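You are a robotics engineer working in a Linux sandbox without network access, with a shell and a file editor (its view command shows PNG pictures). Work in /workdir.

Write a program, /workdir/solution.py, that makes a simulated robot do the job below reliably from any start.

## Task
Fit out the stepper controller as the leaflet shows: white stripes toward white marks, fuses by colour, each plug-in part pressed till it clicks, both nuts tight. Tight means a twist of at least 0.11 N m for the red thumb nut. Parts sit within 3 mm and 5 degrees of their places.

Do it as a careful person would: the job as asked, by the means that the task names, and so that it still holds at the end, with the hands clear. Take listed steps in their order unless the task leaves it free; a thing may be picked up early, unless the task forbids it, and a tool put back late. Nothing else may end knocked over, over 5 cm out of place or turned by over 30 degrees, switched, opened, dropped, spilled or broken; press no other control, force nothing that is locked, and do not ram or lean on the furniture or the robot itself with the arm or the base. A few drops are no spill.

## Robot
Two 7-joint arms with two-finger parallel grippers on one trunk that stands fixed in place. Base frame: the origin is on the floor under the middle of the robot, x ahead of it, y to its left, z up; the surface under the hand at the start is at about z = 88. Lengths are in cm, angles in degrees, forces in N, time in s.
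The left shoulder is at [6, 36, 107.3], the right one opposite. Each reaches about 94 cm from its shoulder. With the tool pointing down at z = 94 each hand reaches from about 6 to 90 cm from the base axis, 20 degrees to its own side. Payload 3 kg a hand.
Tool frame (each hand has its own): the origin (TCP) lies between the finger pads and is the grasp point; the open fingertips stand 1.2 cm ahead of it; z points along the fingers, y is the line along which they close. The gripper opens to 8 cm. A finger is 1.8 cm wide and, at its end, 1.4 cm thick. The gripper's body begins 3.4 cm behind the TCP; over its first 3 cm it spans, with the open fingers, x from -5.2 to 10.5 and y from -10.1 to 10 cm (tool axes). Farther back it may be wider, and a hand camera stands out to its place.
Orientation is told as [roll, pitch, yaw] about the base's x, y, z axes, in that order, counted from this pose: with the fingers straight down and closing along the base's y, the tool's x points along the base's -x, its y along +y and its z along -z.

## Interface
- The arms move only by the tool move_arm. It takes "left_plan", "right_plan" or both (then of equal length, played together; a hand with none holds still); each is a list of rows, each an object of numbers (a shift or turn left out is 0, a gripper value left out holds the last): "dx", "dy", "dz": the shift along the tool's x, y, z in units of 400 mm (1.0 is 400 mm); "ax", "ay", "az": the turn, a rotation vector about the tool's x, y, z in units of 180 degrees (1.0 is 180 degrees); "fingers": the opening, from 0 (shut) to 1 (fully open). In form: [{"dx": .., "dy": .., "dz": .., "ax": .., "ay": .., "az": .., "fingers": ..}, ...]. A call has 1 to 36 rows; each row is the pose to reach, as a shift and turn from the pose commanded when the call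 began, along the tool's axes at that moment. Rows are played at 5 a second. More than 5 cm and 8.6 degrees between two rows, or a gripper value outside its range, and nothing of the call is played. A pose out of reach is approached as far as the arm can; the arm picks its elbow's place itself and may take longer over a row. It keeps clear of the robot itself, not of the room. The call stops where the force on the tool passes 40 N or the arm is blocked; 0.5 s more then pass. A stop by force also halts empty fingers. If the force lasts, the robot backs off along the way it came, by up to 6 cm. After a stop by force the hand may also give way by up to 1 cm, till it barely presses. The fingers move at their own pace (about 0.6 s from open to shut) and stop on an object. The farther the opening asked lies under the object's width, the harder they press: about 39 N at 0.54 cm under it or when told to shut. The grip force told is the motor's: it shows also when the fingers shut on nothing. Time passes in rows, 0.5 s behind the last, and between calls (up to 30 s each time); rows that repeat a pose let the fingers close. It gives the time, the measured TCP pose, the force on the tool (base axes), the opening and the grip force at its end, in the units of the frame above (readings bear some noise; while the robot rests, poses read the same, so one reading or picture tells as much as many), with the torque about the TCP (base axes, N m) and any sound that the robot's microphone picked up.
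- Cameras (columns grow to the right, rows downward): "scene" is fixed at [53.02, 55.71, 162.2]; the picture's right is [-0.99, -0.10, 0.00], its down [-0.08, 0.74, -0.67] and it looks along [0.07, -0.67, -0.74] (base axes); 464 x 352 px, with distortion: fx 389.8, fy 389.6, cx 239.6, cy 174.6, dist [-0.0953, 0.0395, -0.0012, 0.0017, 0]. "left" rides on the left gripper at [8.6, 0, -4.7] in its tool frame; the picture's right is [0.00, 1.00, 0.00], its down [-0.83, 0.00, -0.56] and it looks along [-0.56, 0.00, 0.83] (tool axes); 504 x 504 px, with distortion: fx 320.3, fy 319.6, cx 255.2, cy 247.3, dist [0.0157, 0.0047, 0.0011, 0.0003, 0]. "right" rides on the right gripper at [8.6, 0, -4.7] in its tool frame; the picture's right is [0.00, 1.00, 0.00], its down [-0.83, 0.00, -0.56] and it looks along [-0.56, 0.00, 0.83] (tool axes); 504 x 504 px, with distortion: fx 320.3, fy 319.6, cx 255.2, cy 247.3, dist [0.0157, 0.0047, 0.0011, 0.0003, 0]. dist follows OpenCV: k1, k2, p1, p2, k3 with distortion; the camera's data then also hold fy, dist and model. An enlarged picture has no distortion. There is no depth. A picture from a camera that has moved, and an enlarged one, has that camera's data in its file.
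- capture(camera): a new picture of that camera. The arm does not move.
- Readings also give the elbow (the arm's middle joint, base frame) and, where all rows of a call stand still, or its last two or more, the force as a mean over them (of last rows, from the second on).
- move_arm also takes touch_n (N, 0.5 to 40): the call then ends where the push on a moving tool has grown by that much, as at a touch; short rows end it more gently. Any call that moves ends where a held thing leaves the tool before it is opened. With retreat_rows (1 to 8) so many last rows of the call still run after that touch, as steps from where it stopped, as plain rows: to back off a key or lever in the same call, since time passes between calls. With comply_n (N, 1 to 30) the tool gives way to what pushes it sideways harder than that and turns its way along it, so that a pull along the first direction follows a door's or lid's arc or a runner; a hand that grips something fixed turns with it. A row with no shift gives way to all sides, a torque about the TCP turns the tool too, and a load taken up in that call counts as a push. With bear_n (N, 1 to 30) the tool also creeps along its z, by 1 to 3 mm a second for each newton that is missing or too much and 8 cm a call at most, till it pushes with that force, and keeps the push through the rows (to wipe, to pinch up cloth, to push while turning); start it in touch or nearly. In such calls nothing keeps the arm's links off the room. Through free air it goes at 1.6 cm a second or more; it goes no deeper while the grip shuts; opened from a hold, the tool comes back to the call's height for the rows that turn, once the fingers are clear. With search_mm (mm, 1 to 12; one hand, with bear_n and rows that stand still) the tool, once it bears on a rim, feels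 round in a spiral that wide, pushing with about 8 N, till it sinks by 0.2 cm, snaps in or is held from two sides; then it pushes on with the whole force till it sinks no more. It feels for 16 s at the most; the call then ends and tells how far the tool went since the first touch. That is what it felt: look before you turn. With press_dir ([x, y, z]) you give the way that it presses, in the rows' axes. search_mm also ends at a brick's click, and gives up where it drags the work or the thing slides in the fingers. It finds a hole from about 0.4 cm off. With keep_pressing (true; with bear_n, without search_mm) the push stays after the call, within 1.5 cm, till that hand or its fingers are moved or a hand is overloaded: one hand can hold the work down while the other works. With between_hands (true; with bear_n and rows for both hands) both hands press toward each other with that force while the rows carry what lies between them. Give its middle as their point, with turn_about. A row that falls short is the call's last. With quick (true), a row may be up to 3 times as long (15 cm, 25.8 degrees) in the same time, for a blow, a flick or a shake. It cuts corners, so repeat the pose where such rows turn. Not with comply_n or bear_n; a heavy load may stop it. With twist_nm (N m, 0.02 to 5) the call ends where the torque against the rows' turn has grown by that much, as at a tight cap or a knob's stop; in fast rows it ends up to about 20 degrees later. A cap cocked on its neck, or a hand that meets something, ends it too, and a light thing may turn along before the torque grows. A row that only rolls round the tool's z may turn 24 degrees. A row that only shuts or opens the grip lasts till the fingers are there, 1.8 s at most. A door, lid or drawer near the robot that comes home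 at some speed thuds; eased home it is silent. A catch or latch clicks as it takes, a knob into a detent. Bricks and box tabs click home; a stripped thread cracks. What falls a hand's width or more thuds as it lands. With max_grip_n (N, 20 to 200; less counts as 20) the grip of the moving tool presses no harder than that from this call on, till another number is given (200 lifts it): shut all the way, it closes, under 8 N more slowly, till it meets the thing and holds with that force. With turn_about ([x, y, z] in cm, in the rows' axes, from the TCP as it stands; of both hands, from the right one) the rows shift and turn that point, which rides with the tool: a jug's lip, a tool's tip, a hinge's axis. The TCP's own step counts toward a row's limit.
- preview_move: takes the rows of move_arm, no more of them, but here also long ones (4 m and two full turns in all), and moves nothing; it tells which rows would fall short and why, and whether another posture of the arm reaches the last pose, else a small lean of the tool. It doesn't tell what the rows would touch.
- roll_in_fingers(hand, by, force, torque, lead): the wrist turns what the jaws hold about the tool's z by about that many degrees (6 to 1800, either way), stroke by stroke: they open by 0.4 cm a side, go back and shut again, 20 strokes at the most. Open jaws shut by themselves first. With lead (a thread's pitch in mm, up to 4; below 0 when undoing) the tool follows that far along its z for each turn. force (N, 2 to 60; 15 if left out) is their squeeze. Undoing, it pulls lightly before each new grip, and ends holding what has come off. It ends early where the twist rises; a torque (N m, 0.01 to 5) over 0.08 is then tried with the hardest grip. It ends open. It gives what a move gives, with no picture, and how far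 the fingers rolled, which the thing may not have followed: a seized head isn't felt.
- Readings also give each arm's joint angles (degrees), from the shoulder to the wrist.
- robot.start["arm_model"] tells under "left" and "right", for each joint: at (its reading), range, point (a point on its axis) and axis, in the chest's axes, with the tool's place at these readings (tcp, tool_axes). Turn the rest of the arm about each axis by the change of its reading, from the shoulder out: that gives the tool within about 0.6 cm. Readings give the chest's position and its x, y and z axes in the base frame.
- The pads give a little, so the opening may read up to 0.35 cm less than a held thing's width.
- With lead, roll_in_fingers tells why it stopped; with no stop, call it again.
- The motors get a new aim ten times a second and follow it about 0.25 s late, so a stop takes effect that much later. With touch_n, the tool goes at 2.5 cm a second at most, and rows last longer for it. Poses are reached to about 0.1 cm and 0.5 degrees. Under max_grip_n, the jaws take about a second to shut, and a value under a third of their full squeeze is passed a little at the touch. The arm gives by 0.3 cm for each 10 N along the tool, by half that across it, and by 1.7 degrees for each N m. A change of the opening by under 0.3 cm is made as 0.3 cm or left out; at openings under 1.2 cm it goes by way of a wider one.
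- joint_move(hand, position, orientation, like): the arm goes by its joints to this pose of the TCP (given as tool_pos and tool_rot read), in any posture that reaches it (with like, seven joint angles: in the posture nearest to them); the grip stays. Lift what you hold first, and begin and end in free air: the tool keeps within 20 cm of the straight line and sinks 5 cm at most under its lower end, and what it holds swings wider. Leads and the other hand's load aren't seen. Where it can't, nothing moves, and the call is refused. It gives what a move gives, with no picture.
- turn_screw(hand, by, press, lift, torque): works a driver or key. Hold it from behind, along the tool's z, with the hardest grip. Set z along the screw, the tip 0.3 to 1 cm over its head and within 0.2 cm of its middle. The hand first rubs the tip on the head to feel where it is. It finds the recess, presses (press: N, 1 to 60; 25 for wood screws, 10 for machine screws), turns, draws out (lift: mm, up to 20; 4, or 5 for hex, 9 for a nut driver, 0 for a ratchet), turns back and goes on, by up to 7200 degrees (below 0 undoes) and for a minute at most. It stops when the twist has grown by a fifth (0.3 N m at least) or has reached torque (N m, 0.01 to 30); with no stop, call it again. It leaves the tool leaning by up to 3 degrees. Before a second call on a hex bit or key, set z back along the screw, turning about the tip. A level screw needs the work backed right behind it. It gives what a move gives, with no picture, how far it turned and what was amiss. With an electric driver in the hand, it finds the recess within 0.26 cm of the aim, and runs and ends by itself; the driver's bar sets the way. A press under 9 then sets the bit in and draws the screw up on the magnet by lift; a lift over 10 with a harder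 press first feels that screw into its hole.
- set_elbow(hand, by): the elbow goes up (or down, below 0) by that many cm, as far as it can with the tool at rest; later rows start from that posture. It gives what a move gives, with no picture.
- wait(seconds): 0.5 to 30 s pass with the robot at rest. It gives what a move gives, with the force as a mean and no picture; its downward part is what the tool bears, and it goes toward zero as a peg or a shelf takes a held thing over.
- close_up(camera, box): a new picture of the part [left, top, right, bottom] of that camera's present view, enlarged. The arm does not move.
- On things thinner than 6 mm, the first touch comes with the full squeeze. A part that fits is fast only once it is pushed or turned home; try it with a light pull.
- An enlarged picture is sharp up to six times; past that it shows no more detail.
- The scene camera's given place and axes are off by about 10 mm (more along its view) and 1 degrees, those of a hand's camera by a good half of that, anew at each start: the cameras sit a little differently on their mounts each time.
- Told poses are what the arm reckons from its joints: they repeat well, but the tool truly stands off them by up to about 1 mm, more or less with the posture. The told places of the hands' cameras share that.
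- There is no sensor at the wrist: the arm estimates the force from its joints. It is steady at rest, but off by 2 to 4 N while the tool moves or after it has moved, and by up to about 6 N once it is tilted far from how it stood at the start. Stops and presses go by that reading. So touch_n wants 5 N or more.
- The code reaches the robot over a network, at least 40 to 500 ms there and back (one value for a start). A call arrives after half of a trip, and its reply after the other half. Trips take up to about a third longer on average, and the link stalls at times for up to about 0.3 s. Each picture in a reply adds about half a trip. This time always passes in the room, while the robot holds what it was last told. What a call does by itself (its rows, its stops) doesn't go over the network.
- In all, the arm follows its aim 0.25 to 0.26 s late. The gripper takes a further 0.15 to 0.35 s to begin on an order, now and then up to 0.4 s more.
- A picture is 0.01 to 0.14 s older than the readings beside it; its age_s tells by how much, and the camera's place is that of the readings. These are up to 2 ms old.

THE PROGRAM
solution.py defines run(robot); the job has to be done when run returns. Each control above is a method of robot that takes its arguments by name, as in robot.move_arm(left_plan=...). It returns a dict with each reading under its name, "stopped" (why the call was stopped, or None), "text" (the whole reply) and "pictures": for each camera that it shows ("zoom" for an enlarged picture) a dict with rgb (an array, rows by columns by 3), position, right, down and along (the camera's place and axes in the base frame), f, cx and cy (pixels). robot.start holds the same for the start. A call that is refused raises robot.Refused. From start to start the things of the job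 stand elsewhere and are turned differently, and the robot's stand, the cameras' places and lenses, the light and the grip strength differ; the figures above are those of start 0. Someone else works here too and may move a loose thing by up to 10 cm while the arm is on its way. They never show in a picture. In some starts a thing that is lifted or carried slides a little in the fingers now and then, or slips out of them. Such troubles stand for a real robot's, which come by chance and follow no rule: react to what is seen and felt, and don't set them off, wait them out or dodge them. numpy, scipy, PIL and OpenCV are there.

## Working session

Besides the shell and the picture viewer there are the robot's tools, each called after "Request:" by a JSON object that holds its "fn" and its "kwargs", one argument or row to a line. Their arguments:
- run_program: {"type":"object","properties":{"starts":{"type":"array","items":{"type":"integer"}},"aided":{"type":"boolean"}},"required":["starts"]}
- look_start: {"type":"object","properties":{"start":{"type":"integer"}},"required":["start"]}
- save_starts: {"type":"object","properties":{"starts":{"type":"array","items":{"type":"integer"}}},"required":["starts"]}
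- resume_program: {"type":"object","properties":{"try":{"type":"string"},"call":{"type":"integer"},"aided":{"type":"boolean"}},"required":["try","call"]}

Start 0 reads:
clock: 0.0
left_tool_pos: [49.47, 17.76, 118.25]
left_tool_rot: [0.1, 0.0, 0.0]
left_contact_force: [0.0, 0.0, 0.0]
left_ft_torque: [0.0, 0.0, 0.0]
left_gripper_width: 7.99
left_finger_force: 0.1
left_joint angles: [12.7, -16.4, 8.8, 119.8, 2.5, 76.5, 20.6]
left_elbow: [4.61, 34.99, 139.91]
right_tool_pos: [53.64, -34.05, 123.08]
right_tool_rot: [0.0, 0.0, 0.0]
right_contact_force: [0.0, 0.0, 0.0]
right_ft_torque: [0.0, 0.0, 0.0]
right_gripper_width: 7.99
right_finger_force: 0.1
right_joint angles: [3.6, -15.0, -1.1, 111.5, -0.3, 83.4, 2.6]
right_elbow: [5.8, -36.19, 140.0]
chest position: [-0.01, 0.01, 107.31]
chest axes: [[1.0, 0.0, 0.0], [0.0, 1.0, 0.0], [0.0, 0.0, 1.0]]
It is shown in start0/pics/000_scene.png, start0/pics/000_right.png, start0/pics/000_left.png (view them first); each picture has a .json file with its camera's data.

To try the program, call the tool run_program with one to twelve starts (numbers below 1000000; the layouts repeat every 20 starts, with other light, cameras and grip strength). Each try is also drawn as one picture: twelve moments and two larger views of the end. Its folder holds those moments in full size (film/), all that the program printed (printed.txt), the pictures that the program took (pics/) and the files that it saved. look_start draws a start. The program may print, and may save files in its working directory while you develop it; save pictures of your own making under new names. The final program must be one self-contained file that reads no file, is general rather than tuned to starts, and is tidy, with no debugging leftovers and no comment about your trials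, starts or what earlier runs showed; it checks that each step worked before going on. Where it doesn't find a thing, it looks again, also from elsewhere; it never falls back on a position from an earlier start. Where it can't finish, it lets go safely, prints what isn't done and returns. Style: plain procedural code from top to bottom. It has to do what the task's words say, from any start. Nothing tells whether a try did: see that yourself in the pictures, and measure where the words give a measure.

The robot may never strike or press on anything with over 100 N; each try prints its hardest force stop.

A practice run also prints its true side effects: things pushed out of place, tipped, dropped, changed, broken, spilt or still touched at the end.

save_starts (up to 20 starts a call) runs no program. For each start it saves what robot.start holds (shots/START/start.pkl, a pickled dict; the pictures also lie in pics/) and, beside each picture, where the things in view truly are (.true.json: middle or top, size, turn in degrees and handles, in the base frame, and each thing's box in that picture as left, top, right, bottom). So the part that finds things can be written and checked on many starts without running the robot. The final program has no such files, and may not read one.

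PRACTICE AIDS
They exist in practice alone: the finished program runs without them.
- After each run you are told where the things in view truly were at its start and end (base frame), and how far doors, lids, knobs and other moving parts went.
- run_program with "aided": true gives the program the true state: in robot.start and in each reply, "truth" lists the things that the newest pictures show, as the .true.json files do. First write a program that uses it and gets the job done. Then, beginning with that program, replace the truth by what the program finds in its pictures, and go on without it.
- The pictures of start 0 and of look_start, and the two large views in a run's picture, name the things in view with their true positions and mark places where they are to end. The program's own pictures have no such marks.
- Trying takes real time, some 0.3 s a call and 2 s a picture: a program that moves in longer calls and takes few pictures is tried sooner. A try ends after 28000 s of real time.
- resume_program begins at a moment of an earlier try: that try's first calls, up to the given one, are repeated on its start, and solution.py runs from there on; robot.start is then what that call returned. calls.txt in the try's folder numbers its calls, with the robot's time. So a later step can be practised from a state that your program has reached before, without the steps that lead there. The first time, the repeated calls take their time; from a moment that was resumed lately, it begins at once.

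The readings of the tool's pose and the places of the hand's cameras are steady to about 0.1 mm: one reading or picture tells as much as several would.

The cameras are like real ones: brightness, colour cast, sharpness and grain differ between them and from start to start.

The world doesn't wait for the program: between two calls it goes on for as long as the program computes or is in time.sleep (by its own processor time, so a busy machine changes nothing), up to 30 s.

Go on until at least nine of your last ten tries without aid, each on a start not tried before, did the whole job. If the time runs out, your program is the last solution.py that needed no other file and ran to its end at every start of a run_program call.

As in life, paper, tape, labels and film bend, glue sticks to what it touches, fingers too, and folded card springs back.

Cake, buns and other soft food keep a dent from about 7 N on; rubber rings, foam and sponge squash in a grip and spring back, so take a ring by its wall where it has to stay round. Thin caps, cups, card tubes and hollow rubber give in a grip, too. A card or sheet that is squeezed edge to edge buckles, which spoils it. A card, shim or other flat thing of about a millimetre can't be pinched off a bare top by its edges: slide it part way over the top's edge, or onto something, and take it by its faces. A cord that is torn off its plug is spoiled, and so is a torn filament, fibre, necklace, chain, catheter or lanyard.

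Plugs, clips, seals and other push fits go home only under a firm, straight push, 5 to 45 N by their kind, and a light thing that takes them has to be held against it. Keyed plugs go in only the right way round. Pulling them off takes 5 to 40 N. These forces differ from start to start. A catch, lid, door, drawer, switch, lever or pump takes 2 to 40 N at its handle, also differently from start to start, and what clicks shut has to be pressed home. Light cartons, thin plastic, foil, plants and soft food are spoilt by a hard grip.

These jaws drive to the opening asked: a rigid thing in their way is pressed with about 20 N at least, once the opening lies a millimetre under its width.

```bash
cd /workdir; ls -laR . | head -50; for f in start0/pics/*.json; do echo $f; cat $f; echo; done; nproc; free -g; python3 -c "import cv2, scipy, numpy; print(cv2.__version__, scipy.__version__, numpy.__version__)"; pip list 2>/dev/null
```

```text
.:
total 16
drwxr-xr-x  4 agent agent 4096 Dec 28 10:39 .
drwxr-xr-x 22 root  root  4096 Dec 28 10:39 ..
drwxr-xr-x  2 agent agent 4096 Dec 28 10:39 pics
drwxr-xr-x  3 agent agent 4096 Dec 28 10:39 start0

./pics:
total 8
drwxr-xr-x 2 agent agent 4096 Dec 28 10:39 .
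drwxr-xr-x 4 agent agent 4096 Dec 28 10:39 ..

./start0:
total 12
drwxr-xr-x 3 agent agent 4096 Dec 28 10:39 .
drwxr-xr-x 4 agent agent 4096 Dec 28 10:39 ..
drwxr-xr-x 2 agent agent 4096 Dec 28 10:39 pics

./start0/pics:
total 952
drwxr-xr-x 2 agent agent   4096 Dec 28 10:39 .
drwxr-xr-x 3 agent agent   4096 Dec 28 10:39 ..
-rw-r--r-- 1 agent agent    268 Jan  1  1970 000_left.json
-rw-r--r-- 1 agent agent 314614 Jan  1  1970 000_left.png
-rw-r--r-- 1 agent agent    269 Jan  1  1970 000_right.json
-rw-r--r-- 1 agent agent 359681 Jan  1  1970 000_right.png
-rw-r--r-- 1 agent agent    273 Jan  1  1970 000_scene.json
-rw-r--r-- 1 agent agent 276313 Jan  1  1970 000_scene.png
start0/pics/000_left.json
{"position": [40.94, 17.78, 122.88], "right": [0.0003, 1.0, 0.0021], "down": [0.827, -0.0014, 0.5621], "along": [0.5621, 0.0015, -0.827], "f": 320.3, "cx": 255.2, "cy": 247.3, "fy": 319.6, "dist": [0.0157, 0.0047, 0.0011, 0.0003, 0], "model": "radial", "age_s": 0.073}
start0/pics/000_right.json
{"position": [45.13, -34.07, 127.78], "right": [-0.0001, 1.0, 0.0004], "down": [0.8266, -0.0, 0.5629], "along": [0.5629, 0.0004, -0.8266], "f": 320.3, "cx": 255.2, "cy": 247.3, "fy": 319.6, "dist": [0.0157, 0.0047, 0.0011, 0.0003, 0], "model": "radial", "age_s": 0.082}
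start0/pics/000_scene.json
{"position": [53.02, 55.71, 162.2], "right": [-0.9946, -0.1039, 0.0], "down": [-0.0771, 0.738, -0.6704], "along": [0.0696, -0.6668, -0.742], "f": 389.8, "cx": 239.6, "cy": 174.6, "fy": 389.6, "dist": [-0.0953, 0.0395, -0.0012, 0.0017, 0], "model": "radial", "age_s": 0.093}
2
               total        used        free      shared  buff/cache   available
Mem:               3           0           3           0           0           3
Swap:              0           0           0
4.12.0 1.16.1 2.3.5
```

View /workdir/start0/pics/000_scene.png

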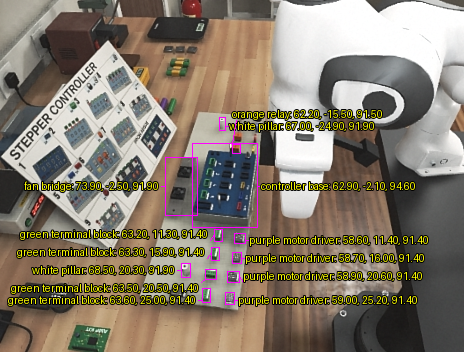

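View /workdir/start0/pics/000_right.png

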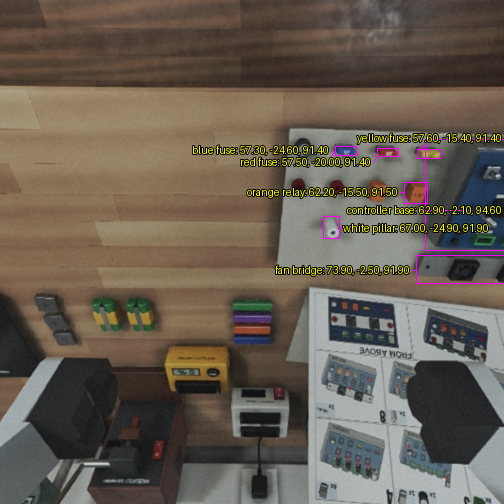

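View /workdir/start0/pics/000_left.png

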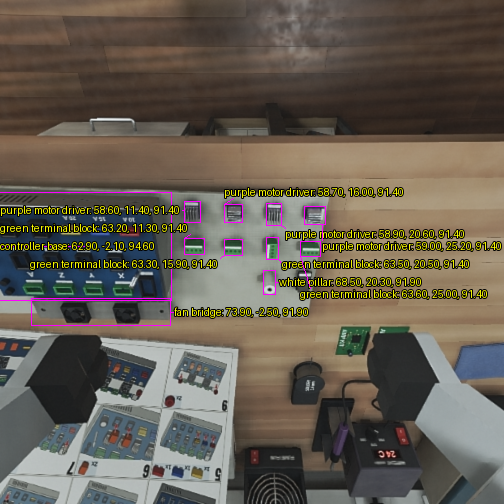

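Request:
{"fn": "save_starts", "kwargs": {
  "starts": [0,1,2,3,4,5,6,7,8,9,10,11,12,13,14,15,16,17,18,19]
}}

```text
shots/0: start.pkl, pics/000_scene.true.json, pics/000_right.true.json, pics/000_left.true.json
shots/1: start.pkl, pics/000_scene.true.json, pics/000_right.true.json, pics/000_left.true.json
shots/2: start.pkl, pics/000_scene.true.json, pics/000_right.true.json, pics/000_left.true.json
shots/3: start.pkl, pics/000_scene.true.json, pics/000_right.true.json, pics/000_left.true.json
shots/4: start.pkl, pics/000_scene.true.json, pics/000_right.true.json, pics/000_left.true.json
shots/5: start.pkl, pics/000_scene.true.json, pics/000_right.true.json, pics/000_left.true.json
shots/6: start.pkl, pics/000_scene.true.json, pics/000_right.true.json, pics/000_left.true.json
shots/7: start.pkl, pics/000_scene.true.json, pics/000_right.true.json, pics/000_left.true.json
shots/8: start.pkl, pics/000_scene.true.json, pics/000_right.true.json, pics/000_left.true.json
shots/9: start.pkl, pics/000_scene.true.json, pics/000_right.true.json, pics/000_left.true.json
shots/10: start.pkl, pics/000_scene.true.json, pics/000_right.true.json, pics/000_left.true.json
shots/11: start.pkl, pics/000_scene.true.json, pics/000_right.true.json, pics/000_left.true.json
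shots/12: start.pkl, pics/000_scene.true.json, pics/000_right.true.json, pics/000_left.true.json
shots/13: start.pkl, pics/000_scene.true.json, pics/000_right.true.json, pics/000_left.true.json
shots/14: start.pkl, pics/000_scene.true.json, pics/000_right.true.json, pics/000_left.true.json
shots/15: start.pkl, pics/000_scene.true.json, pics/000_right.true.json, pics/000_left.true.json
shots/16: start.pkl, pics/000_scene.true.json, pics/000_right.true.json, pics/000_left.true.json
shots/17: start.pkl, pics/000_scene.true.json, pics/000_right.true.json, pics/000_left.true.json
shots/18: start.pkl, pics/000_scene.true.json, pics/000_right.true.json, pics/000_left.true.json
shots/19: start.pkl, pics/000_scene.true.json, pics/000_right.true.json, pics/000_left.true.json
```

Request:
{"fn": "look_start", "kwargs": {
  "start": 1
}}

```text
clock: 0.0
left_tool_pos: [52.92, 19.3, 118.41]
left_tool_rot: [0.1, 0.1, 0.1]
left_contact_force: [0.0, 0.0, 0.0]
left_ft_torque: [0.0, 0.0, 0.0]
left_gripper_width: 7.99
left_finger_force: 0.1
left_joint angles: [11.7, -11.6, 7.2, 114.8, 1.5, 76.9, 18.4]
left_elbow: [7.41, 34.68, 139.9]
right_tool_pos: [45.43, -24.0, 117.32]
right_tool_rot: [0.0, 0.0, 0.0]
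right_contact_force: [0.0, 0.0, 0.0]
right_ft_torque: [0.0, 0.0, 0.0]
right_gripper_width: 7.99
right_finger_force: 0.0
right_joint angles: [8.8, -26.9, 6.7, 130.6, 3.1, 76.2, 14.0]
right_elbow: [-1.12, -36.1, 139.21]
chest position: [0.01, -0.01, 107.29]
chest axes: [[1.0, 0.0, 0.0], [0.0, 1.0, 0.0], [0.0, 0.0, 1.0]]
pictures: runs/002_start1/pics/000_scene.png, runs/002_start1/pics/000_right.png, runs/002_start1/pics/000_left.png
```

```bash
cd /workdir; ls shots/0 shots/0/pics; cat shots/0/pics/000_scene.true.json; echo; python3 -c "
import pickle
s=pickle.load(open('shots/0/start.pkl','rb'))
for k,v in s.items():
    if k=='pictures':
        for c,p in v.items(): print(c,{a:(b.shape if a=='rgb' else b) for a,b in p.items()})
    else: print(k,repr(v))
"
```

```text
shots/0:
pics
start.pkl

shots/0/pics:
000_left.json
000_left.png
000_left.true.json
000_right.json
000_right.png
000_right.true.json
000_scene.json
000_scene.png
000_scene.true.json
{"time_s": 0.0, "things": [{"name": "controller base", "centre": [62.9, -2.1, 94.6], "size": [19.6, 12.4, 8.2], "yaw": -92.0, "tilt": 0, "foot_top_z": [90.4, 98.7], "box": [192, 143, 257, 227]}, {"name": "white pillar", "centre": [68.5, 20.3, 91.9], "size": [1.4, 1.4, 3.0], "yaw": -92.0, "tilt": 0, "foot_top_z": [90.4, 93.4], "box": [181, 263, 190, 277]}, {"name": "white pillar", "centre": [67.0, -24.9, 91.9], "size": [1.4, 1.4, 3.0], "yaw": -92.0, "tilt": 0, "foot_top_z": [90.4, 93.4], "box": [219, 117, 225, 130]}, {"name": "fan bridge", "centre": [73.9, -2.5, 91.9], "size": [18.0, 3.4, 1.3], "yaw": -92.0, "tilt": 0, "foot_top_z": [91.2, 92.5], "box": [165, 157, 197, 215]}, {"name": "purple motor driver", "centre": [58.6, 11.4, 91.4], "size": [1.6, 2.1, 2.0], "yaw": -92.0, "tilt": 0, "foot_top_z": [90.4, 92.4], "box": [234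, 233, 245, 243]}, {"name": "green terminal block", "centre": [63.2, 11.3, 91.4], "size": [2.1, 1.2, 1.9], "yaw": -92.0, "tilt": 0, "foot_top_z": [90.4, 92.3], "box": [214, 229, 222, 241]}, {"name": "purple motor driver", "centre": [58.7, 16.0, 91.4], "size": [1.6, 2.1, 2.0], "yaw": -2.0, "tilt": 0, "foot_top_z": [90.4, 92.4], "box": [232, 252, 241, 263]}, {"name": "green terminal block", "centre": [63.3, 15.9, 91.4], "size": [2.1, 1.2, 1.9], "yaw": -92.0, "tilt": 0, "foot_top_z": [90.4, 92.3], "box": [211, 247, 219, 260]}, {"name": "purple motor driver", "centre": [58.9, 20.6, 91.4], "size": [1.6, 2.1, 2.0], "yaw": -92.0, "tilt": 0, "foot_top_z": [90.4, 92.4], "box": [227, 271, 239, 282]}, {"name": "green terminal block", "centre": [63.5, 20.5, 91.4], "size": [2.1, 1.2, 1.9], "yaw": -2.0, "tilt": 0, "foot_top_z": [90.4, 92.3], "box": [205, 269, 216, 279]}, {"name": "purple motor driver", "centre": [59.0, 25.2, 91.4], "size": [1.6, 2.1, 2.0], "yaw": 178.0, "tilt": 0, "foot_top_z": [90.4, 92.4], "box": [225, 292, 234, 304]}, {"name": "green terminal block", "centre": [63.6, 25.0, 91.4], "size": [2.1, 1.2, 1.9], "yaw": -92.0, "tilt": 0, "foot_top_z": [90.4, 92.3], "box": [202, 288, 210, 302]}, {"name": "red fuse", "centre": [57.5, -20.0, 91.4], "size": [1.9, 0.5, 1.9], "yaw": -92.0, "tilt": 0, "foot_top_z": [90.5, 92.3]}, {"name": "blue fuse", "centre": [57.3, -24.6, 91.4], "size": [1.9, 0.5, 1.9], "yaw": -92.0, "tilt": 0, "foot_top_z": [90.5, 92.3]}, {"name": "yellow fuse", "centre": [57.6, -15.4, 91.4], "size": [1.9, 0.5, 1.9], "yaw": -92.0, "tilt": 0, "foot_top_z": [90.5, 92.3]}, {"name": "orange relay", "centre": [62.2, -15.5, 91.5], "size": [1.6, 2.0, 2.2], "yaw": -92.0, "tilt": 0, "foot_top_z": [90.4, 92.6], "box": [232, 144, 240, 153]}]}
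stopped None
text 'clock: 0.0\nleft_tool_pos: [49.47, 17.76, 118.25]\nleft_tool_rot: [0.1, 0.0, 0.0]\nleft_contact_force: [0.0, 0.0, 0.0]\nleft_ft_torque: [0.0, 0.0, 0.0]\nleft_gripper_width: 7.99\nleft_finger_force: 0.1\nleft_joint angles: [12.7, -16.4, 8.8, 119.8, 2.5, 76.5, 20.6]\nleft_elbow: [4.61, 34.99, 139.91]\nright_tool_pos: [53.64, -34.05, 123.08]\nright_tool_rot: [0.0, 0.0, 0.0]\nright_contact_force: [0.0, 0.0, 0.0]\nright_ft_torque: [0.0, 0.0, 0.0]\nright_gripper_width: 7.99\nright_finger_force: 0.1\nright_joint angles: [3.6, -15.0, -1.1, 111.5, -0.3, 83.4, 2.6]\nright_elbow: [5.8, -36.19, 140.0]\nchest position: [-0.01, 0.01, 107.31]\nchest axes: [[1.0, 0.0, 0.0], [0.0, 1.0, 0.0], [0.0, 0.0, 1.0]]'
clock 0.0
left_tool_pos [49.47, 17.76, 118.25]
left_tool_rot [0.1, 0.0, 0.0]
left_contact_force [0.0, 0.0, 0.0]
left_ft_torque [0.0, 0.0, 0.0]
left_gripper_width 7.99
left_finger_force 0.1
left_joint angles [12.7, -16.4, 8.8, 119.8, 2.5, 76.5, 20.6]
left_elbow [4.61, 34.99, 139.91]
right_tool_pos [53.64, -34.05, 123.08]
right_tool_rot [0.0, 0.0, 0.0]
right_contact_force [0.0, 0.0, 0.0]
right_ft_torque [0.0, 0.0, 0.0]
right_gripper_width 7.99
right_finger_force 0.1
right_joint angles [3.6, -15.0, -1.1, 111.5, -0.3, 83.4, 2.6]
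right_elbow [5.8, -36.19, 140.0]
chest position [-0.01, 0.01, 107.31]
chest axes [[1.0, 0.0, 0.0], [0.0, 1.0, 0.0], [0.0, 0.0, 1.0]]
scene {'position': array([ 53.02,  55.71, 162.2 ]), 'right': array([-0.9946, -0.1039,  0.    ]), 'down': array([-0.0771,  0.738 , -0.6704]), 'along': array([ 0.0696, -0.6668, -0.742 ]), 'f': 389.8, 'cx': 239.6, 'cy': 174.6, 'fy': 389.6, 'dist': array([-0.0953,  0.0395, -0.0012,  0.0017,  0.    ]), 'model': 'radial', 'age_s': 0.093, 'rgb': (352, 464, 3)}
right {'position': array([ 45.13, -34.07, 127.78]), 'right': array([-1.e-04,  1.e+00,  4.e-04]), 'down': array([ 0.8266, -0.    ,  0.5629]), 'along': array([ 5.629e-01,  4.000e-04, -8.266e-01]), 'f': 320.3, 'cx': 255.2, 'cy': 247.3, 'fy': 319.6, 'dist': array([0.0157, 0.0047, 0.0011, 0.0003, 0.    ]), 'model': 'radial', 'age_s': 0.082, 'rgb': (504, 504, 3)}
left {'position': array([ 40.94,  17.78, 122.88]), 'right': array([3.0e-04, 1.0e+00, 2.1e-03]), 'down': array([ 0.827 , -0.0014,  0.5621]), 'along': array([ 0.5621,  0.0015, -0.827 ]), 'f': 320.3, 'cx': 255.2, 'cy': 247.3, 'fy': 319.6, 'dist': array([0.0157, 0.0047, 0.0011, 0.0003, 0.    ]), 'model': 'radial', 'age_s': 0.073, 'rgb': (504, 504, 3)}
arm_model {'left': {'at': [12.75, -16.45, 8.82, 119.8, 2.51, 76.54, 20.64], 'range': [[-164.0, 164.0], [-99.0, 99.0], [-164.0, 164.0], [6.0, 174.0], [-164.0, 164.0], [-33.0, 179.0], [-209.0, 119.0]], 'point': [[6.0, 36.0, 0.0], [6.0, 36.0, 0.0], [-2.73, 37.97, 30.31], [4.62, 35.01, 32.62], [41.24, 20.85, 31.65], [41.24, 20.85, 31.65], [49.47, 17.76, 20.94]], 'axis': [[0.0, 0.0, -1.0], [0.2206, 0.9754, 0.0], [0.2762, -0.0625, -0.9591], [0.3615, 0.9314, 0.0434], [-0.91, 0.3423, 0.2338], [0.3523, 0.9359, 0.0008], [0.0007, -0.0012, 1.0]], 'slides': [False, False, False, False, False, False, False],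 'tcp': [49.46, 17.77, 10.94], 'tool_axes': [[-1.0, -0.0003, 0.0007], [-0.0003, 1.0, 0.0012], [-0.0007, 0.0012, -1.0]]}, 'right': {'at': [3.63, -14.97, -1.1, 111.51, -0.29, 83.44, 2.56], 'range': [[-164.0, 164.0], [-99.0, 99.0], [-164.0, 164.0], [6.0, 174.0], [-164.0, 164.0], [-33.0, 179.0], [-209.0, 119.0]], 'point': [[6.0, -36.0, 0.0], [6.0, -36.0, 0.0], [-2.14, -36.52, 30.53], [5.82, -36.17, 32.66], [44.87, -34.44, 36.48], [44.87, -34.44, 36.48], [53.66, -34.04, 25.78]], 'axis': [[0.0, 0.0, 1.0], [-0.0633, 0.998, 0.0], [-0.2577, -0.0164, 0.9661], [-0.0448, 0.999, 0.005], [0.9925, 0.0451, -0.114], [-0.0454, 0.999, -0.0001], [0.0003, 0.0, -1.0]], 'slides': [False, False, False, False, False, False, False], 'tcp': [53.67, -34.04, 15.78], 'tool_axes': [[-1.0, -0.0006, -0.0003], [-0.0006, 1.0, 0.0], [0.0003, 0.0, -1.0]]}}
```

View /workdir/runs/002_start1/pics/000_scene.png

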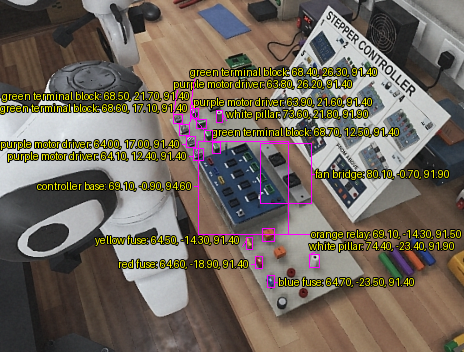

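```bash
cd /workdir; mkdir -p tmp; cat > tmp/sheet.py <<'E'
import pickle, numpy as np, cv2, json
for cam in ['scene','left','right']:
    ims=[]
    for i in range(20):
        s=pickle.load(open(f'shots/{i}/start.pkl','rb'))
        im=s['pictures'][cam]['rgb'][:,:,::-1].copy()
        im=cv2.resize(im,(400,int(400*im.shape[0]/im.shape[1])),interpolation=cv2.INTER_AREA)
        cv2.putText(im,str(i),(5,25),0,0.8,(0,255,255),2)
        ims.append(im)
    cv2.imwrite(f'tmp/sheet_{cam}.png',np.vstack([np.hstack(ims[r*5:r*5+5]) for r in range(4)]))
for i in range(20):
    s=pickle.load(open(f'shots/{i}/start.pkl','rb'))
    th={}
    for cam in ['scene','left','right']:
        for t in json.load(open(f'shots/{i}/pics/000_{cam}.true.json'))['things']:
            th[(t['name'],tuple(t['centre']))]=t
    b=[t for t in th.values() if t['name']=='controller base'][0]
    print('START',i,b['centre'],b['yaw'],b['size'],b['foot_top_z'],s['left_tool_pos'],s['right_tool_pos'], s['pictures']['scene']['position'], s['pictures']['left']['f'], s['pictures']['right']['f'])
    a=np.radians(b['yaw']); R=np.array([[np.cos(a),np.sin(a)],[-np.sin(a),np.cos(a)]])
    if i<6:
      for t in sorted(th.values(),key=lambda t:t['name']):
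        p=R@(np.array(t['centre'][:2])-b['centre'][:2])
        print('   ',t['name'],np.round(p,1),round((t['yaw']-b['yaw']+180)%360-180),t['size'],t['foot_top_z'],{k:v for k,v in t.items() if k not in('name','centre','size','yaw','foot_top_z','box','tilt')})
E
python3 tmp/sheet.py
```

```text
START 0 [62.9, -2.1, 94.6] -92.0 [19.6, 12.4, 8.2] [90.4, 98.7] [49.47, 17.76, 118.25] [53.64, -34.05, 123.08] [ 53.02  55.71 162.2 ] 320.3 320.3
    blue fuse [22.7 -4.8] 0 [1.9, 0.5, 1.9] [90.5, 92.3] {}
    controller base [0. 0.] 0 [19.6, 12.4, 8.2] [90.4, 98.7] {}
    fan bridge [ 0. 11.] 0 [18.0, 3.4, 1.3] [91.2, 92.5] {}
    green terminal block [-13.4  -0.2] 0 [2.1, 1.2, 1.9] [90.4, 92.3] {}
    green terminal block [-18.   -0.2] 0 [2.1, 1.2, 1.9] [90.4, 92.3] {}
    green terminal block [-22.6  -0.2] 90 [2.1, 1.2, 1.9] [90.4, 92.3] {}
    green terminal block [-27.1  -0.2] 0 [2.1, 1.2, 1.9] [90.4, 92.3] {}
    orange relay [13.4 -0.2] 0 [1.6, 2.0, 2.2] [90.4, 92.6] {}
    purple motor driver [-13.3  -4.8] 0 [1.6, 2.1, 2.0] [90.4, 92.4] {}
    purple motor driver [-17.9  -4.8] 90 [1.6, 2.1, 2.0] [90.4, 92.4] {}
    purple motor driver [-22.5  -4.8] 0 [1.6, 2.1, 2.0] [90.4, 92.4] {}
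    purple motor driver [-27.1  -4.9] -90 [1.6, 2.1, 2.0] [90.4, 92.4] {}
    red fuse [18.1 -4.8] 0 [1.9, 0.5, 1.9] [90.5, 92.3] {}
    white pillar [-22.6   4.8] 0 [1.4, 1.4, 3.0] [90.4, 93.4] {}
    white pillar [22.6  4.9] 0 [1.4, 1.4, 3.0] [90.4, 93.4] {}
    yellow fuse [13.5 -4.8] 0 [1.9, 0.5, 1.9] [90.5, 92.3] {}
START 1 [69.1, -0.9, 94.6] -89.0 [19.6, 12.4, 8.2] [90.4, 98.7] [52.92, 19.3, 118.41] [45.43, -24.0, 117.32] [ 44.13 -51.99 166.21] 320.3 320.3
    blue fuse [22.5 -4.8] 0 [1.9, 0.5, 1.9] [90.5, 92.3] {}
    controller base [0. 0.] 0 [19.6, 12.4, 8.2] [90.4, 98.7] {}
    fan bridge [-0. 11.] 0 [18.0, 3.4, 1.3] [91.2, 92.5] {}
    green terminal block [-13.4  -0.2] 0 [2.1, 1.2, 1.9] [90.4, 92.3] {}
    green terminal block [-18.   -0.2] 0 [2.1, 1.2, 1.9] [90.4, 92.3] {}
    green terminal block [-22.6  -0.2] 90 [2.1, 1.2, 1.9] [90.4, 92.3] {}
    green terminal block [-27.2  -0.2] 0 [2.1, 1.2, 1.9] [90.4, 92.3] {}
    orange relay [13.4 -0.2] 0 [1.6, 2.0, 2.2] [90.4, 92.6] {}
    purple motor driver [-13.4  -4.8] 0 [1.6, 2.1, 2.0] [90.4, 92.4] {}
    purple motor driver [-18.   -4.8] 90 [1.6, 2.1, 2.0] [90.4, 92.4] {}
    purple motor driver [-22.6  -4.8] 0 [1.6, 2.1, 2.0] [90.4, 92.4] {}
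    purple motor driver [-27.2  -4.8] -90 [1.6, 2.1, 2.0] [90.4, 92.4] {}
    red fuse [17.9 -4.8] 0 [1.9, 0.5, 1.9] [90.5, 92.3] {}
    white pillar [-22.6   4.9] 0 [1.4, 1.4, 3.0] [90.4, 93.4] {}
    white pillar [22.6  4.9] 0 [1.4, 1.4, 3.0] [90.4, 93.4] {}
    yellow fuse [13.3 -4.8] 0 [1.9, 0.5, 1.9] [90.5, 92.3] {}
START 2 [62.4, 2.0, 94.6] -86.0 [19.6, 12.4, 8.2] [90.4, 98.7] [62.2, 25.86, 117.5] [47.92, -21.2, 123.98] [ 3.5450e+01 -1.2000e-01  1.8395e+02] 320.3 320.3
    blue fuse [22.5 -4.9] 0 [1.9, 0.5, 1.9] [90.5, 92.3] {}
    controller base [0. 0.] 0 [19.6, 12.4, 8.2] [90.4, 98.7] {}
    fan bridge [ 0.1 11. ] 0 [18.0, 3.4, 1.3] [91.2, 92.5] {}
    green terminal block [-13.4  -0.1] 0 [2.1, 1.2, 1.9] [90.4, 92.3] {}
    green terminal block [-18.  -0.] 0 [2.1, 1.2, 1.9] [90.4, 92.3] {}
    green terminal block [-22.7  -0. ] 90 [2.1, 1.2, 1.9] [90.4, 92.3] {}
    green terminal block [-27.3   0. ] 0 [2.1, 1.2, 1.9] [90.4, 92.3] {}
    orange relay [13.3 -0.2] 0 [1.6, 2.0, 2.2] [90.4, 92.6] {}
    purple motor driver [-13.5  -4.7] 0 [1.6, 2.1, 2.0] [90.4, 92.4] {}
    purple motor driver [-18.1  -4.7] 90 [1.6, 2.1, 2.0] [90.4, 92.4] {}
    purple motor driver [-22.7  -4.6] 0 [1.6, 2.1, 2.0] [90.4, 92.4] {}
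    purple motor driver [-27.3  -4.6] -90 [1.6, 2.1, 2.0] [90.4, 92.4] {}
    red fuse [17.9 -4.9] 0 [1.9, 0.5, 1.9] [90.5, 92.3] {}
    white pillar [-22.6   5. ] 0 [1.4, 1.4, 3.0] [90.4, 93.4] {}
    white pillar [22.6  4.7] 0 [1.4, 1.4, 3.0] [90.4, 93.4] {}
    yellow fuse [13.3 -4.8] 0 [1.9, 0.5, 1.9] [90.5, 92.3] {}
START 3 [62.7, 5.2, 94.6] -88.0 [19.6, 12.4, 8.2] [90.4, 98.7] [59.69, 27.3, 119.35] [63.03, -28.11, 122.26] [ 41.89  -2.07 188.13] 320.3 320.3
    blue fuse [22.5 -4.8] 0 [1.9, 0.5, 1.9] [90.5, 92.3] {}
    controller base [0. 0.] 0 [19.6, 12.4, 8.2] [90.4, 98.7] {}
    fan bridge [-0.1 11. ] 0 [18.0, 3.4, 1.3] [91.2, 92.5] {}
    green terminal block [-13.4  -0.2] 0 [2.1, 1.2, 1.9] [90.4, 92.3] {}
    green terminal block [-18.   -0.3] 0 [2.1, 1.2, 1.9] [90.4, 92.3] {}
    green terminal block [-22.6  -0.3] 90 [2.1, 1.2, 1.9] [90.4, 92.3] {}
    green terminal block [-27.2  -0.3] 0 [2.1, 1.2, 1.9] [90.4, 92.3] {}
    orange relay [13.4 -0.2] 0 [1.6, 2.0, 2.2] [90.4, 92.6] {}
    purple motor driver [-13.5  -4.8] 0 [1.6, 2.1, 2.0] [90.4, 92.4] {}
    purple motor driver [-18.1  -4.9] 90 [1.6, 2.1, 2.0] [90.4, 92.4] {}
    purple motor driver [-22.7  -4.9] 0 [1.6, 2.1, 2.0] [90.4, 92.4] {}
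    purple motor driver [-27.3  -4.9] -90 [1.6, 2.1, 2.0] [90.4, 92.4] {}
    red fuse [17.9 -4.8] 0 [1.9, 0.5, 1.9] [90.5, 92.3] {}
    white pillar [-22.6   4.8] 0 [1.4, 1.4, 3.0] [90.4, 93.4] {}
    white pillar [22.6  4.9] 0 [1.4, 1.4, 3.0] [90.4, 93.4] {}
    yellow fuse [13.3 -4.8] 0 [1.9, 0.5, 1.9] [90.5, 92.3] {}
START 4 [68.8, 0.2, 94.6] -90.0 [19.6, 12.4, 8.2] [90.4, 98.7] [52.73, 22.17, 124.52] [53.99, -30.27, 124.46] [ 41.07 -15.06 185.73] 320.3 320.3
    blue fuse [22.6 -5. ] 0 [1.9, 0.5, 1.9] [90.5, 92.3] {}
    controller base [0. 0.] 0 [19.6, 12.4, 8.2] [90.4, 98.7] {}
    fan bridge [ 0.1 11. ] 0 [18.0, 3.4, 1.3] [91.2, 92.5] {}
    green terminal block [-13.4  -0.1] 0 [2.1, 1.2, 1.9] [90.4, 92.3] {}
    green terminal block [-18.   0.] 0 [2.1, 1.2, 1.9] [90.4, 92.3] {}
    green terminal block [-22.6   0. ] 90 [2.1, 1.2, 1.9] [90.4, 92.3] {}
    green terminal block [-27.2   0. ] 0 [2.1, 1.2, 1.9] [90.4, 92.3] {}
    orange relay [13.4 -0.3] 0 [1.6, 2.0, 2.2] [90.4, 92.6] {}
    purple motor driver [-13.4  -4.7] 0 [1.6, 2.1, 2.0] [90.4, 92.4] {}
    purple motor driver [-18.   -4.6] 90 [1.6, 2.1, 2.0] [90.4, 92.4] {}
    purple motor driver [-22.6  -4.6] 0 [1.6, 2.1, 2.0] [90.4, 92.4] {}
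    purple motor driver [-27.2  -4.6] -90 [1.6, 2.1, 2.0] [90.4, 92.4] {}
    red fuse [18.  -4.9] 0 [1.9, 0.5, 1.9] [90.5, 92.3] {}
    white pillar [-22.5   5.1] 0 [1.4, 1.4, 3.0] [90.4, 93.4] {}
    white pillar [22.7  4.7] 0 [1.4, 1.4, 3.0] [90.4, 93.4] {}
    yellow fuse [13.4 -4.9] 0 [1.9, 0.5, 1.9] [90.5, 92.3] {}
START 5 [66.5, 2.0, 94.6] -90.0 [19.6, 12.4, 8.2] [90.4, 98.7] [62.44, 24.83, 116.05] [58.27, -21.35, 119.51] [ 45.58 -63.14 147.98] 320.3 320.3
    blue fuse [22.5 -4.9] 0 [1.9, 0.5, 1.9] [90.5, 92.3] {}
    controller base [0. 0.] 0 [19.6, 12.4, 8.2] [90.4, 98.7] {}
    fan bridge [ 0. 11.] 0 [18.0, 3.4, 1.3] [91.2, 92.5] {}
    green terminal block [-13.4  -0.1] 0 [2.1, 1.2, 1.9] [90.4, 92.3] {}
    green terminal block [-18.   0.] 0 [2.1, 1.2, 1.9] [90.4, 92.3] {}
    green terminal block [-22.6   0. ] 90 [2.1, 1.2, 1.9] [90.4, 92.3] {}
    green terminal block [-27.2   0.1] 0 [2.1, 1.2, 1.9] [90.4, 92.3] {}
    orange relay [13.4 -0.3] 0 [1.6, 2.0, 2.2] [90.4, 92.6] {}
    purple motor driver [-13.5  -4.7] 0 [1.6, 2.1, 2.0] [90.4, 92.4] {}
    purple motor driver [-18.1  -4.6] 90 [1.6, 2.1, 2.0] [90.4, 92.4] {}
    purple motor driver [-22.7  -4.6] 0 [1.6, 2.1, 2.0] [90.4, 92.4] {}
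    purple motor driver [-27.3  -4.5] -90 [1.6, 2.1, 2.0] [90.4, 92.4] {}
    red fuse [17.9 -4.9] 0 [1.9, 0.5, 1.9] [90.5, 92.3] {}
    white pillar [-22.6   5.1] 0 [1.4, 1.4, 3.0] [90.4, 93.4] {}
    white pillar [22.6  4.7] 0 [1.4, 1.4, 3.0] [90.4, 93.4] {}
    yellow fuse [13.3 -4.9] 0 [1.9, 0.5, 1.9] [90.5, 92.3] {}
START 6 [69.2, -12.0, 94.6] -91.0 [19.6, 12.4, 8.2] [90.4, 98.7] [61.03, 7.86, 123.3] [51.89, -31.79, 119.72] [ 19.59 -70.27 137.22] 320.3 320.3
START 7 [63.3, -9.0, 94.6] -90.0 [19.6, 12.4, 8.2] [90.4, 98.7] [47.61, 9.52, 126.01] [52.01, -34.77, 115.67] [ 44.92 -18.13 186.36] 320.3 320.3
START 8 [62.3, 1.3, 94.6] -86.0 [19.6, 12.4, 8.2] [90.4, 98.7] [57.33, 17.04, 121.7] [58.62, -27.94, 122.62] [ 44.77  55.36 164.45] 320.3 320.3
START 9 [67.9, 9.3, 94.6] -90.0 [19.6, 12.4, 8.2] [90.4, 98.7] [46.41, 24.56, 121.27] [53.6, -22.75, 120.35] [ 38.85   9.09 185.17] 320.3 320.3
START 10 [68.6, 1.3, 94.6] -86.0 [19.6, 12.4, 8.2] [90.4, 98.7] [63.6, 25.64, 118.26] [62.22, -25.44, 126.36] [ 43.69 -74.23 124.94] 320.3 320.3
START 11 [57.0, 3.8, 94.6] -92.0 [19.6, 12.4, 8.2] [90.4, 98.7] [57.5, 28.65, 124.05] [50.61, -17.42, 122.92] [ 13.16  56.74 155.47] 320.3 320.3
START 12 [62.8, -8.6, 94.6] -90.0 [19.6, 12.4, 8.2] [90.4, 98.7] [52.71, 14.25, 117.08] [51.5, -42.76, 119.96] [ 31.98  -6.75 189.04] 320.3 320.3
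START 13 [58.6, 12.5, 94.6] -91.0 [19.6, 12.4, 8.2] [90.4, 98.7] [48.44, 30.32, 116.6] [62.12, -9.72, 117.73] [ 23.08 -54.98 136.41] 320.3 320.3
START 14 [59.4, 8.7, 94.6] -89.0 [19.6, 12.4, 8.2] [90.4, 98.7] [53.69, 30.94, 122.27] [66.37, -18.71, 118.03] [  6.73  61.53 147.03] 320.3 320.3
START 15 [65.8, 5.7, 94.6] -90.0 [19.6, 12.4, 8.2] [90.4, 98.7] [57.36, 20.53, 126.28] [62.68, -24.65, 123.29] [ 23.77 -61.46 142.46] 320.3 320.3
START 16 [57.4, -6.6, 94.6] -90.0 [19.6, 12.4, 8.2] [90.4, 98.7] [57.67, 9.64, 124.81] [41.39, -32.07, 126.22] [ 20.82  48.48 159.08] 320.3 320.3
START 17 [64.1, 1.6, 94.6] -88.0 [19.6, 12.4, 8.2] [90.4, 98.7] [63.45, 18.76, 121.13] [56.23, -21.44, 125.03] [ 32.28 -68.9  141.07] 320.3 320.3
START 18 [61.7, 4.4, 94.6] -87.0 [19.6, 12.4, 8.2] [90.4, 98.7] [50.73, 24.07, 116.28] [53.6, -28.3, 117.43] [ 38.49 -19.67 184.08] 320.3 320.3
START 19 [62.5, 9.6, 94.6] -88.0 [19.6, 12.4, 8.2] [90.4, 98.7] [53.36, 24.68, 126.19] [49.8, -17.37, 117.82] [ 41.98  -0.59 190.11] 320.3 320.3
```

View /workdir/tmp/sheet_scene.png

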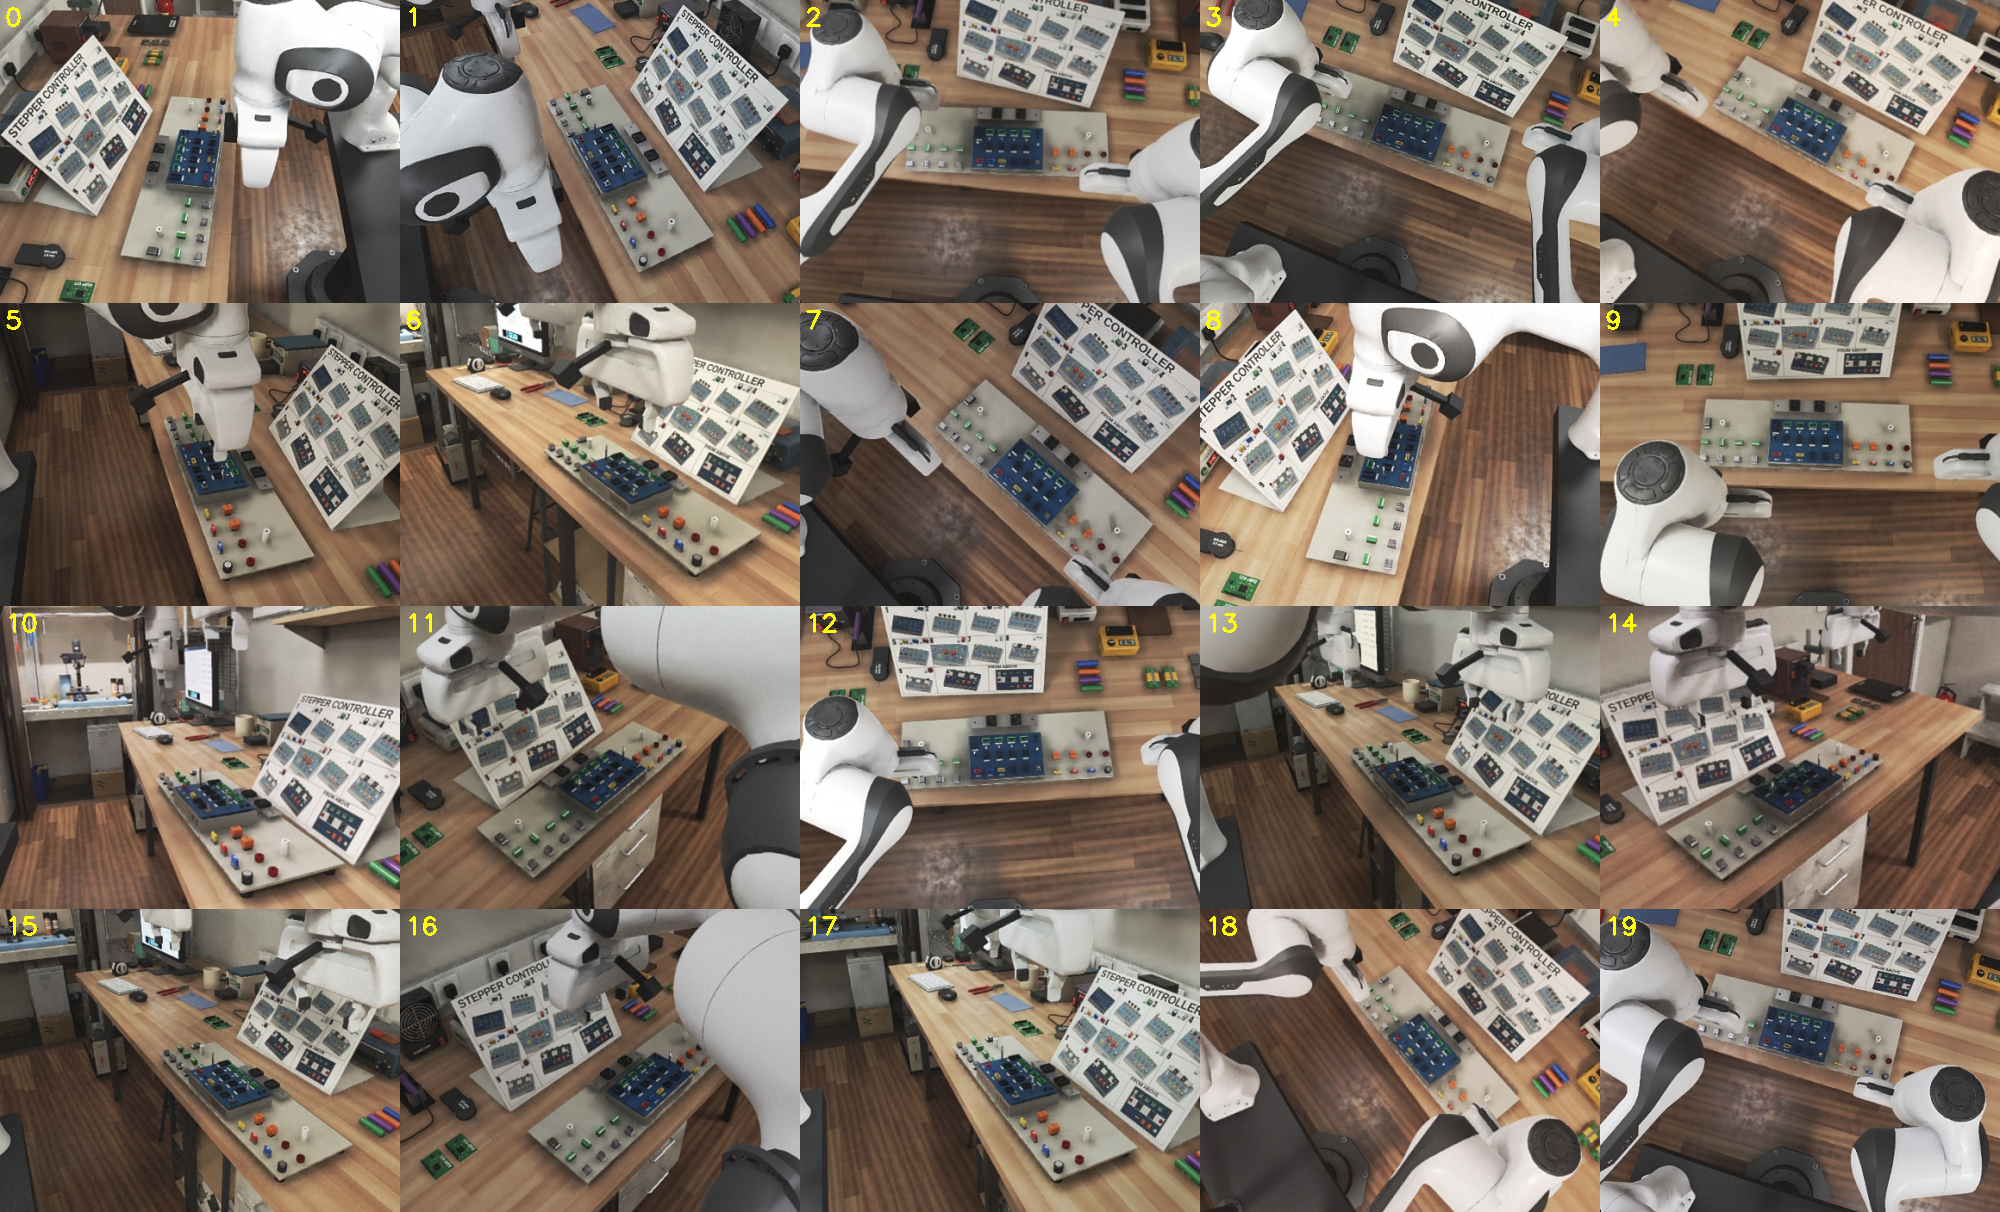

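```bash
cd /workdir; cat > tmp/lib0.py <<'E'
import numpy as np, cv2, pickle, time
from scipy.spatial.transform import Rotation as Rot
DOWN=np.diag([-1.,1.,-1.])
def rpy(r): return Rot.from_euler('xyz',r,degrees=True).as_matrix()@DOWN
S={}
def init(robot):
    S['r']=robot; S['last']=robot.start
    for h in('left','right'):
        S[h]=[np.array(robot.start[h+'_tool_pos'],float),rpy(robot.start[h+'_tool_rot'])]
def rows_to(h,p,R,f=None,step=4.0,astep=8.0,n=None):
    p0,R0=S[h]
    d=R0.T@(np.array(p,float)-p0); rv=Rot.from_matrix(R0.T@R).as_rotvec()
    if n is None: n=max(1,int(np.ceil(max(np.linalg.norm(d)/step,np.degrees(np.linalg.norm(rv))/astep))))
    rows=[]
    for i in range(1,n+1):
        t=i/n
        r=dict(dx=d[0]*t/40,dy=d[1]*t/40,dz=d[2]*t/40,ax=rv[0]*t/np.pi,ay=rv[1]*t/np.pi,az=rv[2]*t/np.pi)
        if f is not None: r['fingers']=f/8
        rows.append({k:float(v) for k,v in r.items()})
    return rows
def go(h,p,R=None,f=None,step=4.0,hold=0,**kw):
    if R is None: R=S[h][1]
    rows=rows_to(h,p,R,f,step)
    rows+= [rows[-1]]*hold
    r=S['r'].move_arm(**{h+'_plan':rows},**kw)
    S['last']=r
    if r['stopped'] or kw.get('bear_n'): S[h]=[np.array(r[h+'_tool_pos'],float),rpy(r[h+'_tool_rot'])]
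    else: S[h]=[np.array(p,float),R]
    print(h,np.round(p,2),'->',r[h+'_tool_pos'],r[h+'_tool_rot'],'F',r[h+'_contact_force'],'T',r[h+'_ft_torque'],'w',r[h+'_gripper_width'],r[h+'_finger_force'],r['stopped'],list(r.get('pictures',{})))
    return r
def save(name,pic):
    cv2.imwrite(name+'.png',pic['rgb'][:,:,::-1]); pickle.dump(pic,open(name+'.pkl','wb'))
def zoom(name,cam,box):
    r=S['r'].close_up(camera=cam,box=[int(b) for b in box]); save(name,r['pictures']['zoom']); return r
def cap(name,cam):
    r=S['r'].capture(camera=cam); save(name,r['pictures'][cam]); return r
E
cat tmp/lib0.py > solution.py; cat >> solution.py <<'E'
def run(robot):
    init(robot)
    t=time.time()
    r=go('left',[68,0,122],rpy([0,-10,0]))
    print(r['text']); print(r.keys())
    r=cap('a','left'); print(r['text'])
    r=go('left',[68,-2,122],rpy([0,-20,0]))
    cap('b','left')
    for i in range(3):
        for j in range(3):
            r=zoom(f'z{i}{j}','left',[40+140*j,20+140*i,40+140*j+150,20+140*i+150])
    print(r['text'], {k:v for k,v in r['pictures']['zoom'].items() if k!='rgb'}, r['pictures']['zoom']['rgb'].shape)
E
```

```text
(no output)
```

Request:
{"fn": "run_program", "kwargs": {
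  "starts": [0],
  "aided": true
}}

```text
start 0: the program ran to its end; ended at 12 s after 13 calls; force stops 0; side effects: none; picture: runs/003_start0/film.png
truly, at the start (base frame, cm): controller base middle [62.9, -2.1, 94.6], turned -92.0 degrees; white pillar middle [68.5, 20.3, 91.9], turned -92.0 degrees; white pillar middle [67.0, -24.9, 91.9], turned -92.0 degrees; fan bridge middle [73.9, -2.5, 91.9], turned -92.0 degrees; purple motor driver middle [58.6, 11.4, 91.4], turned -92.0 degrees; green terminal block middle [63.2, 11.3, 91.4], turned -92.0 degrees; purple motor driver middle [58.7, 16.0, 91.4], turned -2.0 degrees; green terminal block middle [63.3, 15.9, 91.4], turned -92.0 degrees; purple motor driver middle [58.9, 20.6, 91.4], turned -92.0 degrees; green terminal block middle [63.5, 20.5, 91.4], turned -2.0 degrees; purple motor driver middle [59.0, 25.2, 91.4], turned 178.0 degrees; green terminal block middle [63.6, 25.0, 91.4], turned -92.0 degrees; red fuse middle [57.5, -20.0, 91.4], turned -92.0 degrees; blue fuse middle [57.3, -24.6, 91.4], turned -92.0 degrees; yellow fuse middle [57.6, -15.4, 91.4], turned -92.0 degrees; orange relay middle [62.2, -15.5, 91.5], turned -92.0 degrees
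truly, at the end (base frame, cm): controller base middle [62.9, -2.1, 94.6], turned -92.0 degrees; white pillar middle [68.5, 20.3, 91.9], turned -92.0 degrees; white pillar middle [67.0, -24.9, 91.9], turned -92.0 degrees; fan bridge middle [73.9, -2.5, 91.9], turned -92.0 degrees; purple motor driver middle [58.6, 11.4, 91.4], turned -92.0 degrees; green terminal block middle [63.2, 11.3, 91.4], turned -92.0 degrees; purple motor driver middle [58.7, 16.0, 91.4], turned -2.0 degrees; green terminal block middle [63.3, 15.9, 91.4], turned -92.0 degrees; purple motor driver middle [58.9, 20.6, 91.4], turned -92.0 degrees; green terminal block middle [63.5, 20.5, 91.4], turned -2.0 degrees; purple motor driver middle [59.0, 25.2, 91.4], turned 178.0 degrees; green terminal block middle [63.6, 25.0, 91.4], turned -92.0 degrees; red fuse middle [57.5, -20.0, 91.4], turned -92.0 degrees; blue fuse middle [57.3, -24.6, 91.4], turned -92.0 degrees; yellow fuse middle [57.6, -15.4, 91.4], turned -92.0 degrees; orange relay middle [62.2, -15.5, 91.5], turned -92.0 degrees
left [ 68   0 122] -> [67.99, 0.13, 122.07] [0.0, -9.9, 0.0] F [0.8, 0.0, -1.8] T [-0.09, 0.2, -0.13] w 7.99 0.0 None []
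clock: 2.9
left_tool_pos: [67.99, 0.13, 122.07]
left_tool_rot: [0.0, -9.9, 0.0]
left_contact_force: [0.8, 0.0, -1.8]
left_ft_torque: [-0.09, 0.2, -0.13]
left_gripper_width: 7.99
left_finger_force: 0.0
left_joint angles: [21.9, 27.8, 14.5, 60.7, -12.3, 84.1, 34.8]
left_elbow: [25.41, 25.88, 131.52]
right_tool_pos: [53.64, -34.05, 123.08]
right_tool_rot: [0.0, 0.0, 0.0]
right_contact_force: [0.0, -0.6, -0.9]
right_ft_torque: [-0.06, -0.13, -0.04]
right_gripper_width: 7.99
right_finger_force: 0.1
right_joint angles: [3.6, -15.0, -1.1, 111.5, -0.3, 83.4, 2.6]
right_elbow: [5.8, -36.19, 140.0]
left joints allow a turn about the tool's z of: [250.0, -90.0]
chest position: [-0.01, 0.01, 107.31]
chest axes: [[1.0, 0.0, 0.0], [0.0, 1.0, 0.0], [0.0, 0.0, 1.0]]
dict_keys(['stopped', 'text', 'clock', 'left_tool_pos', 'left_tool_rot', 'left_contact_force', 'left_ft_torque', 'left_gripper_width', 'left_finger_force', 'left_joint angles', 'left_elbow', 'right_tool_pos', 'right_tool_rot', 'right_contact_force', 'right_ft_torque', 'right_gripper_width', 'right_finger_force', 'right_joint angles', 'right_elbow', "left joints allow a turn about the tool's z of", 'chest position', 'chest axes', 'truth', 'pictures'])
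taken
left [ 68  -2 122] -> [67.97, -1.97, 121.93] [-0.2, -19.9, 0.1] F [1.8, 0.9, 0.8] T [-0.13, 0.43, -0.1] w 7.99 0.1 None []
3.38 times; it has an f, cx and cy of its own {'position': array([ 58.36,  -1.95, 123.37]), 'right': array([-3.0e-04,  1.0e+00, -2.3e-03]), 'down': array([0.5863, 0.0021, 0.8102]), 'along': array([ 0.8102, -0.0011, -0.5863]), 'f': 1083.6, 'cx': -216.6, 'cy': -176.7, 'age_s': 0.065} (504, 504, 3)
```

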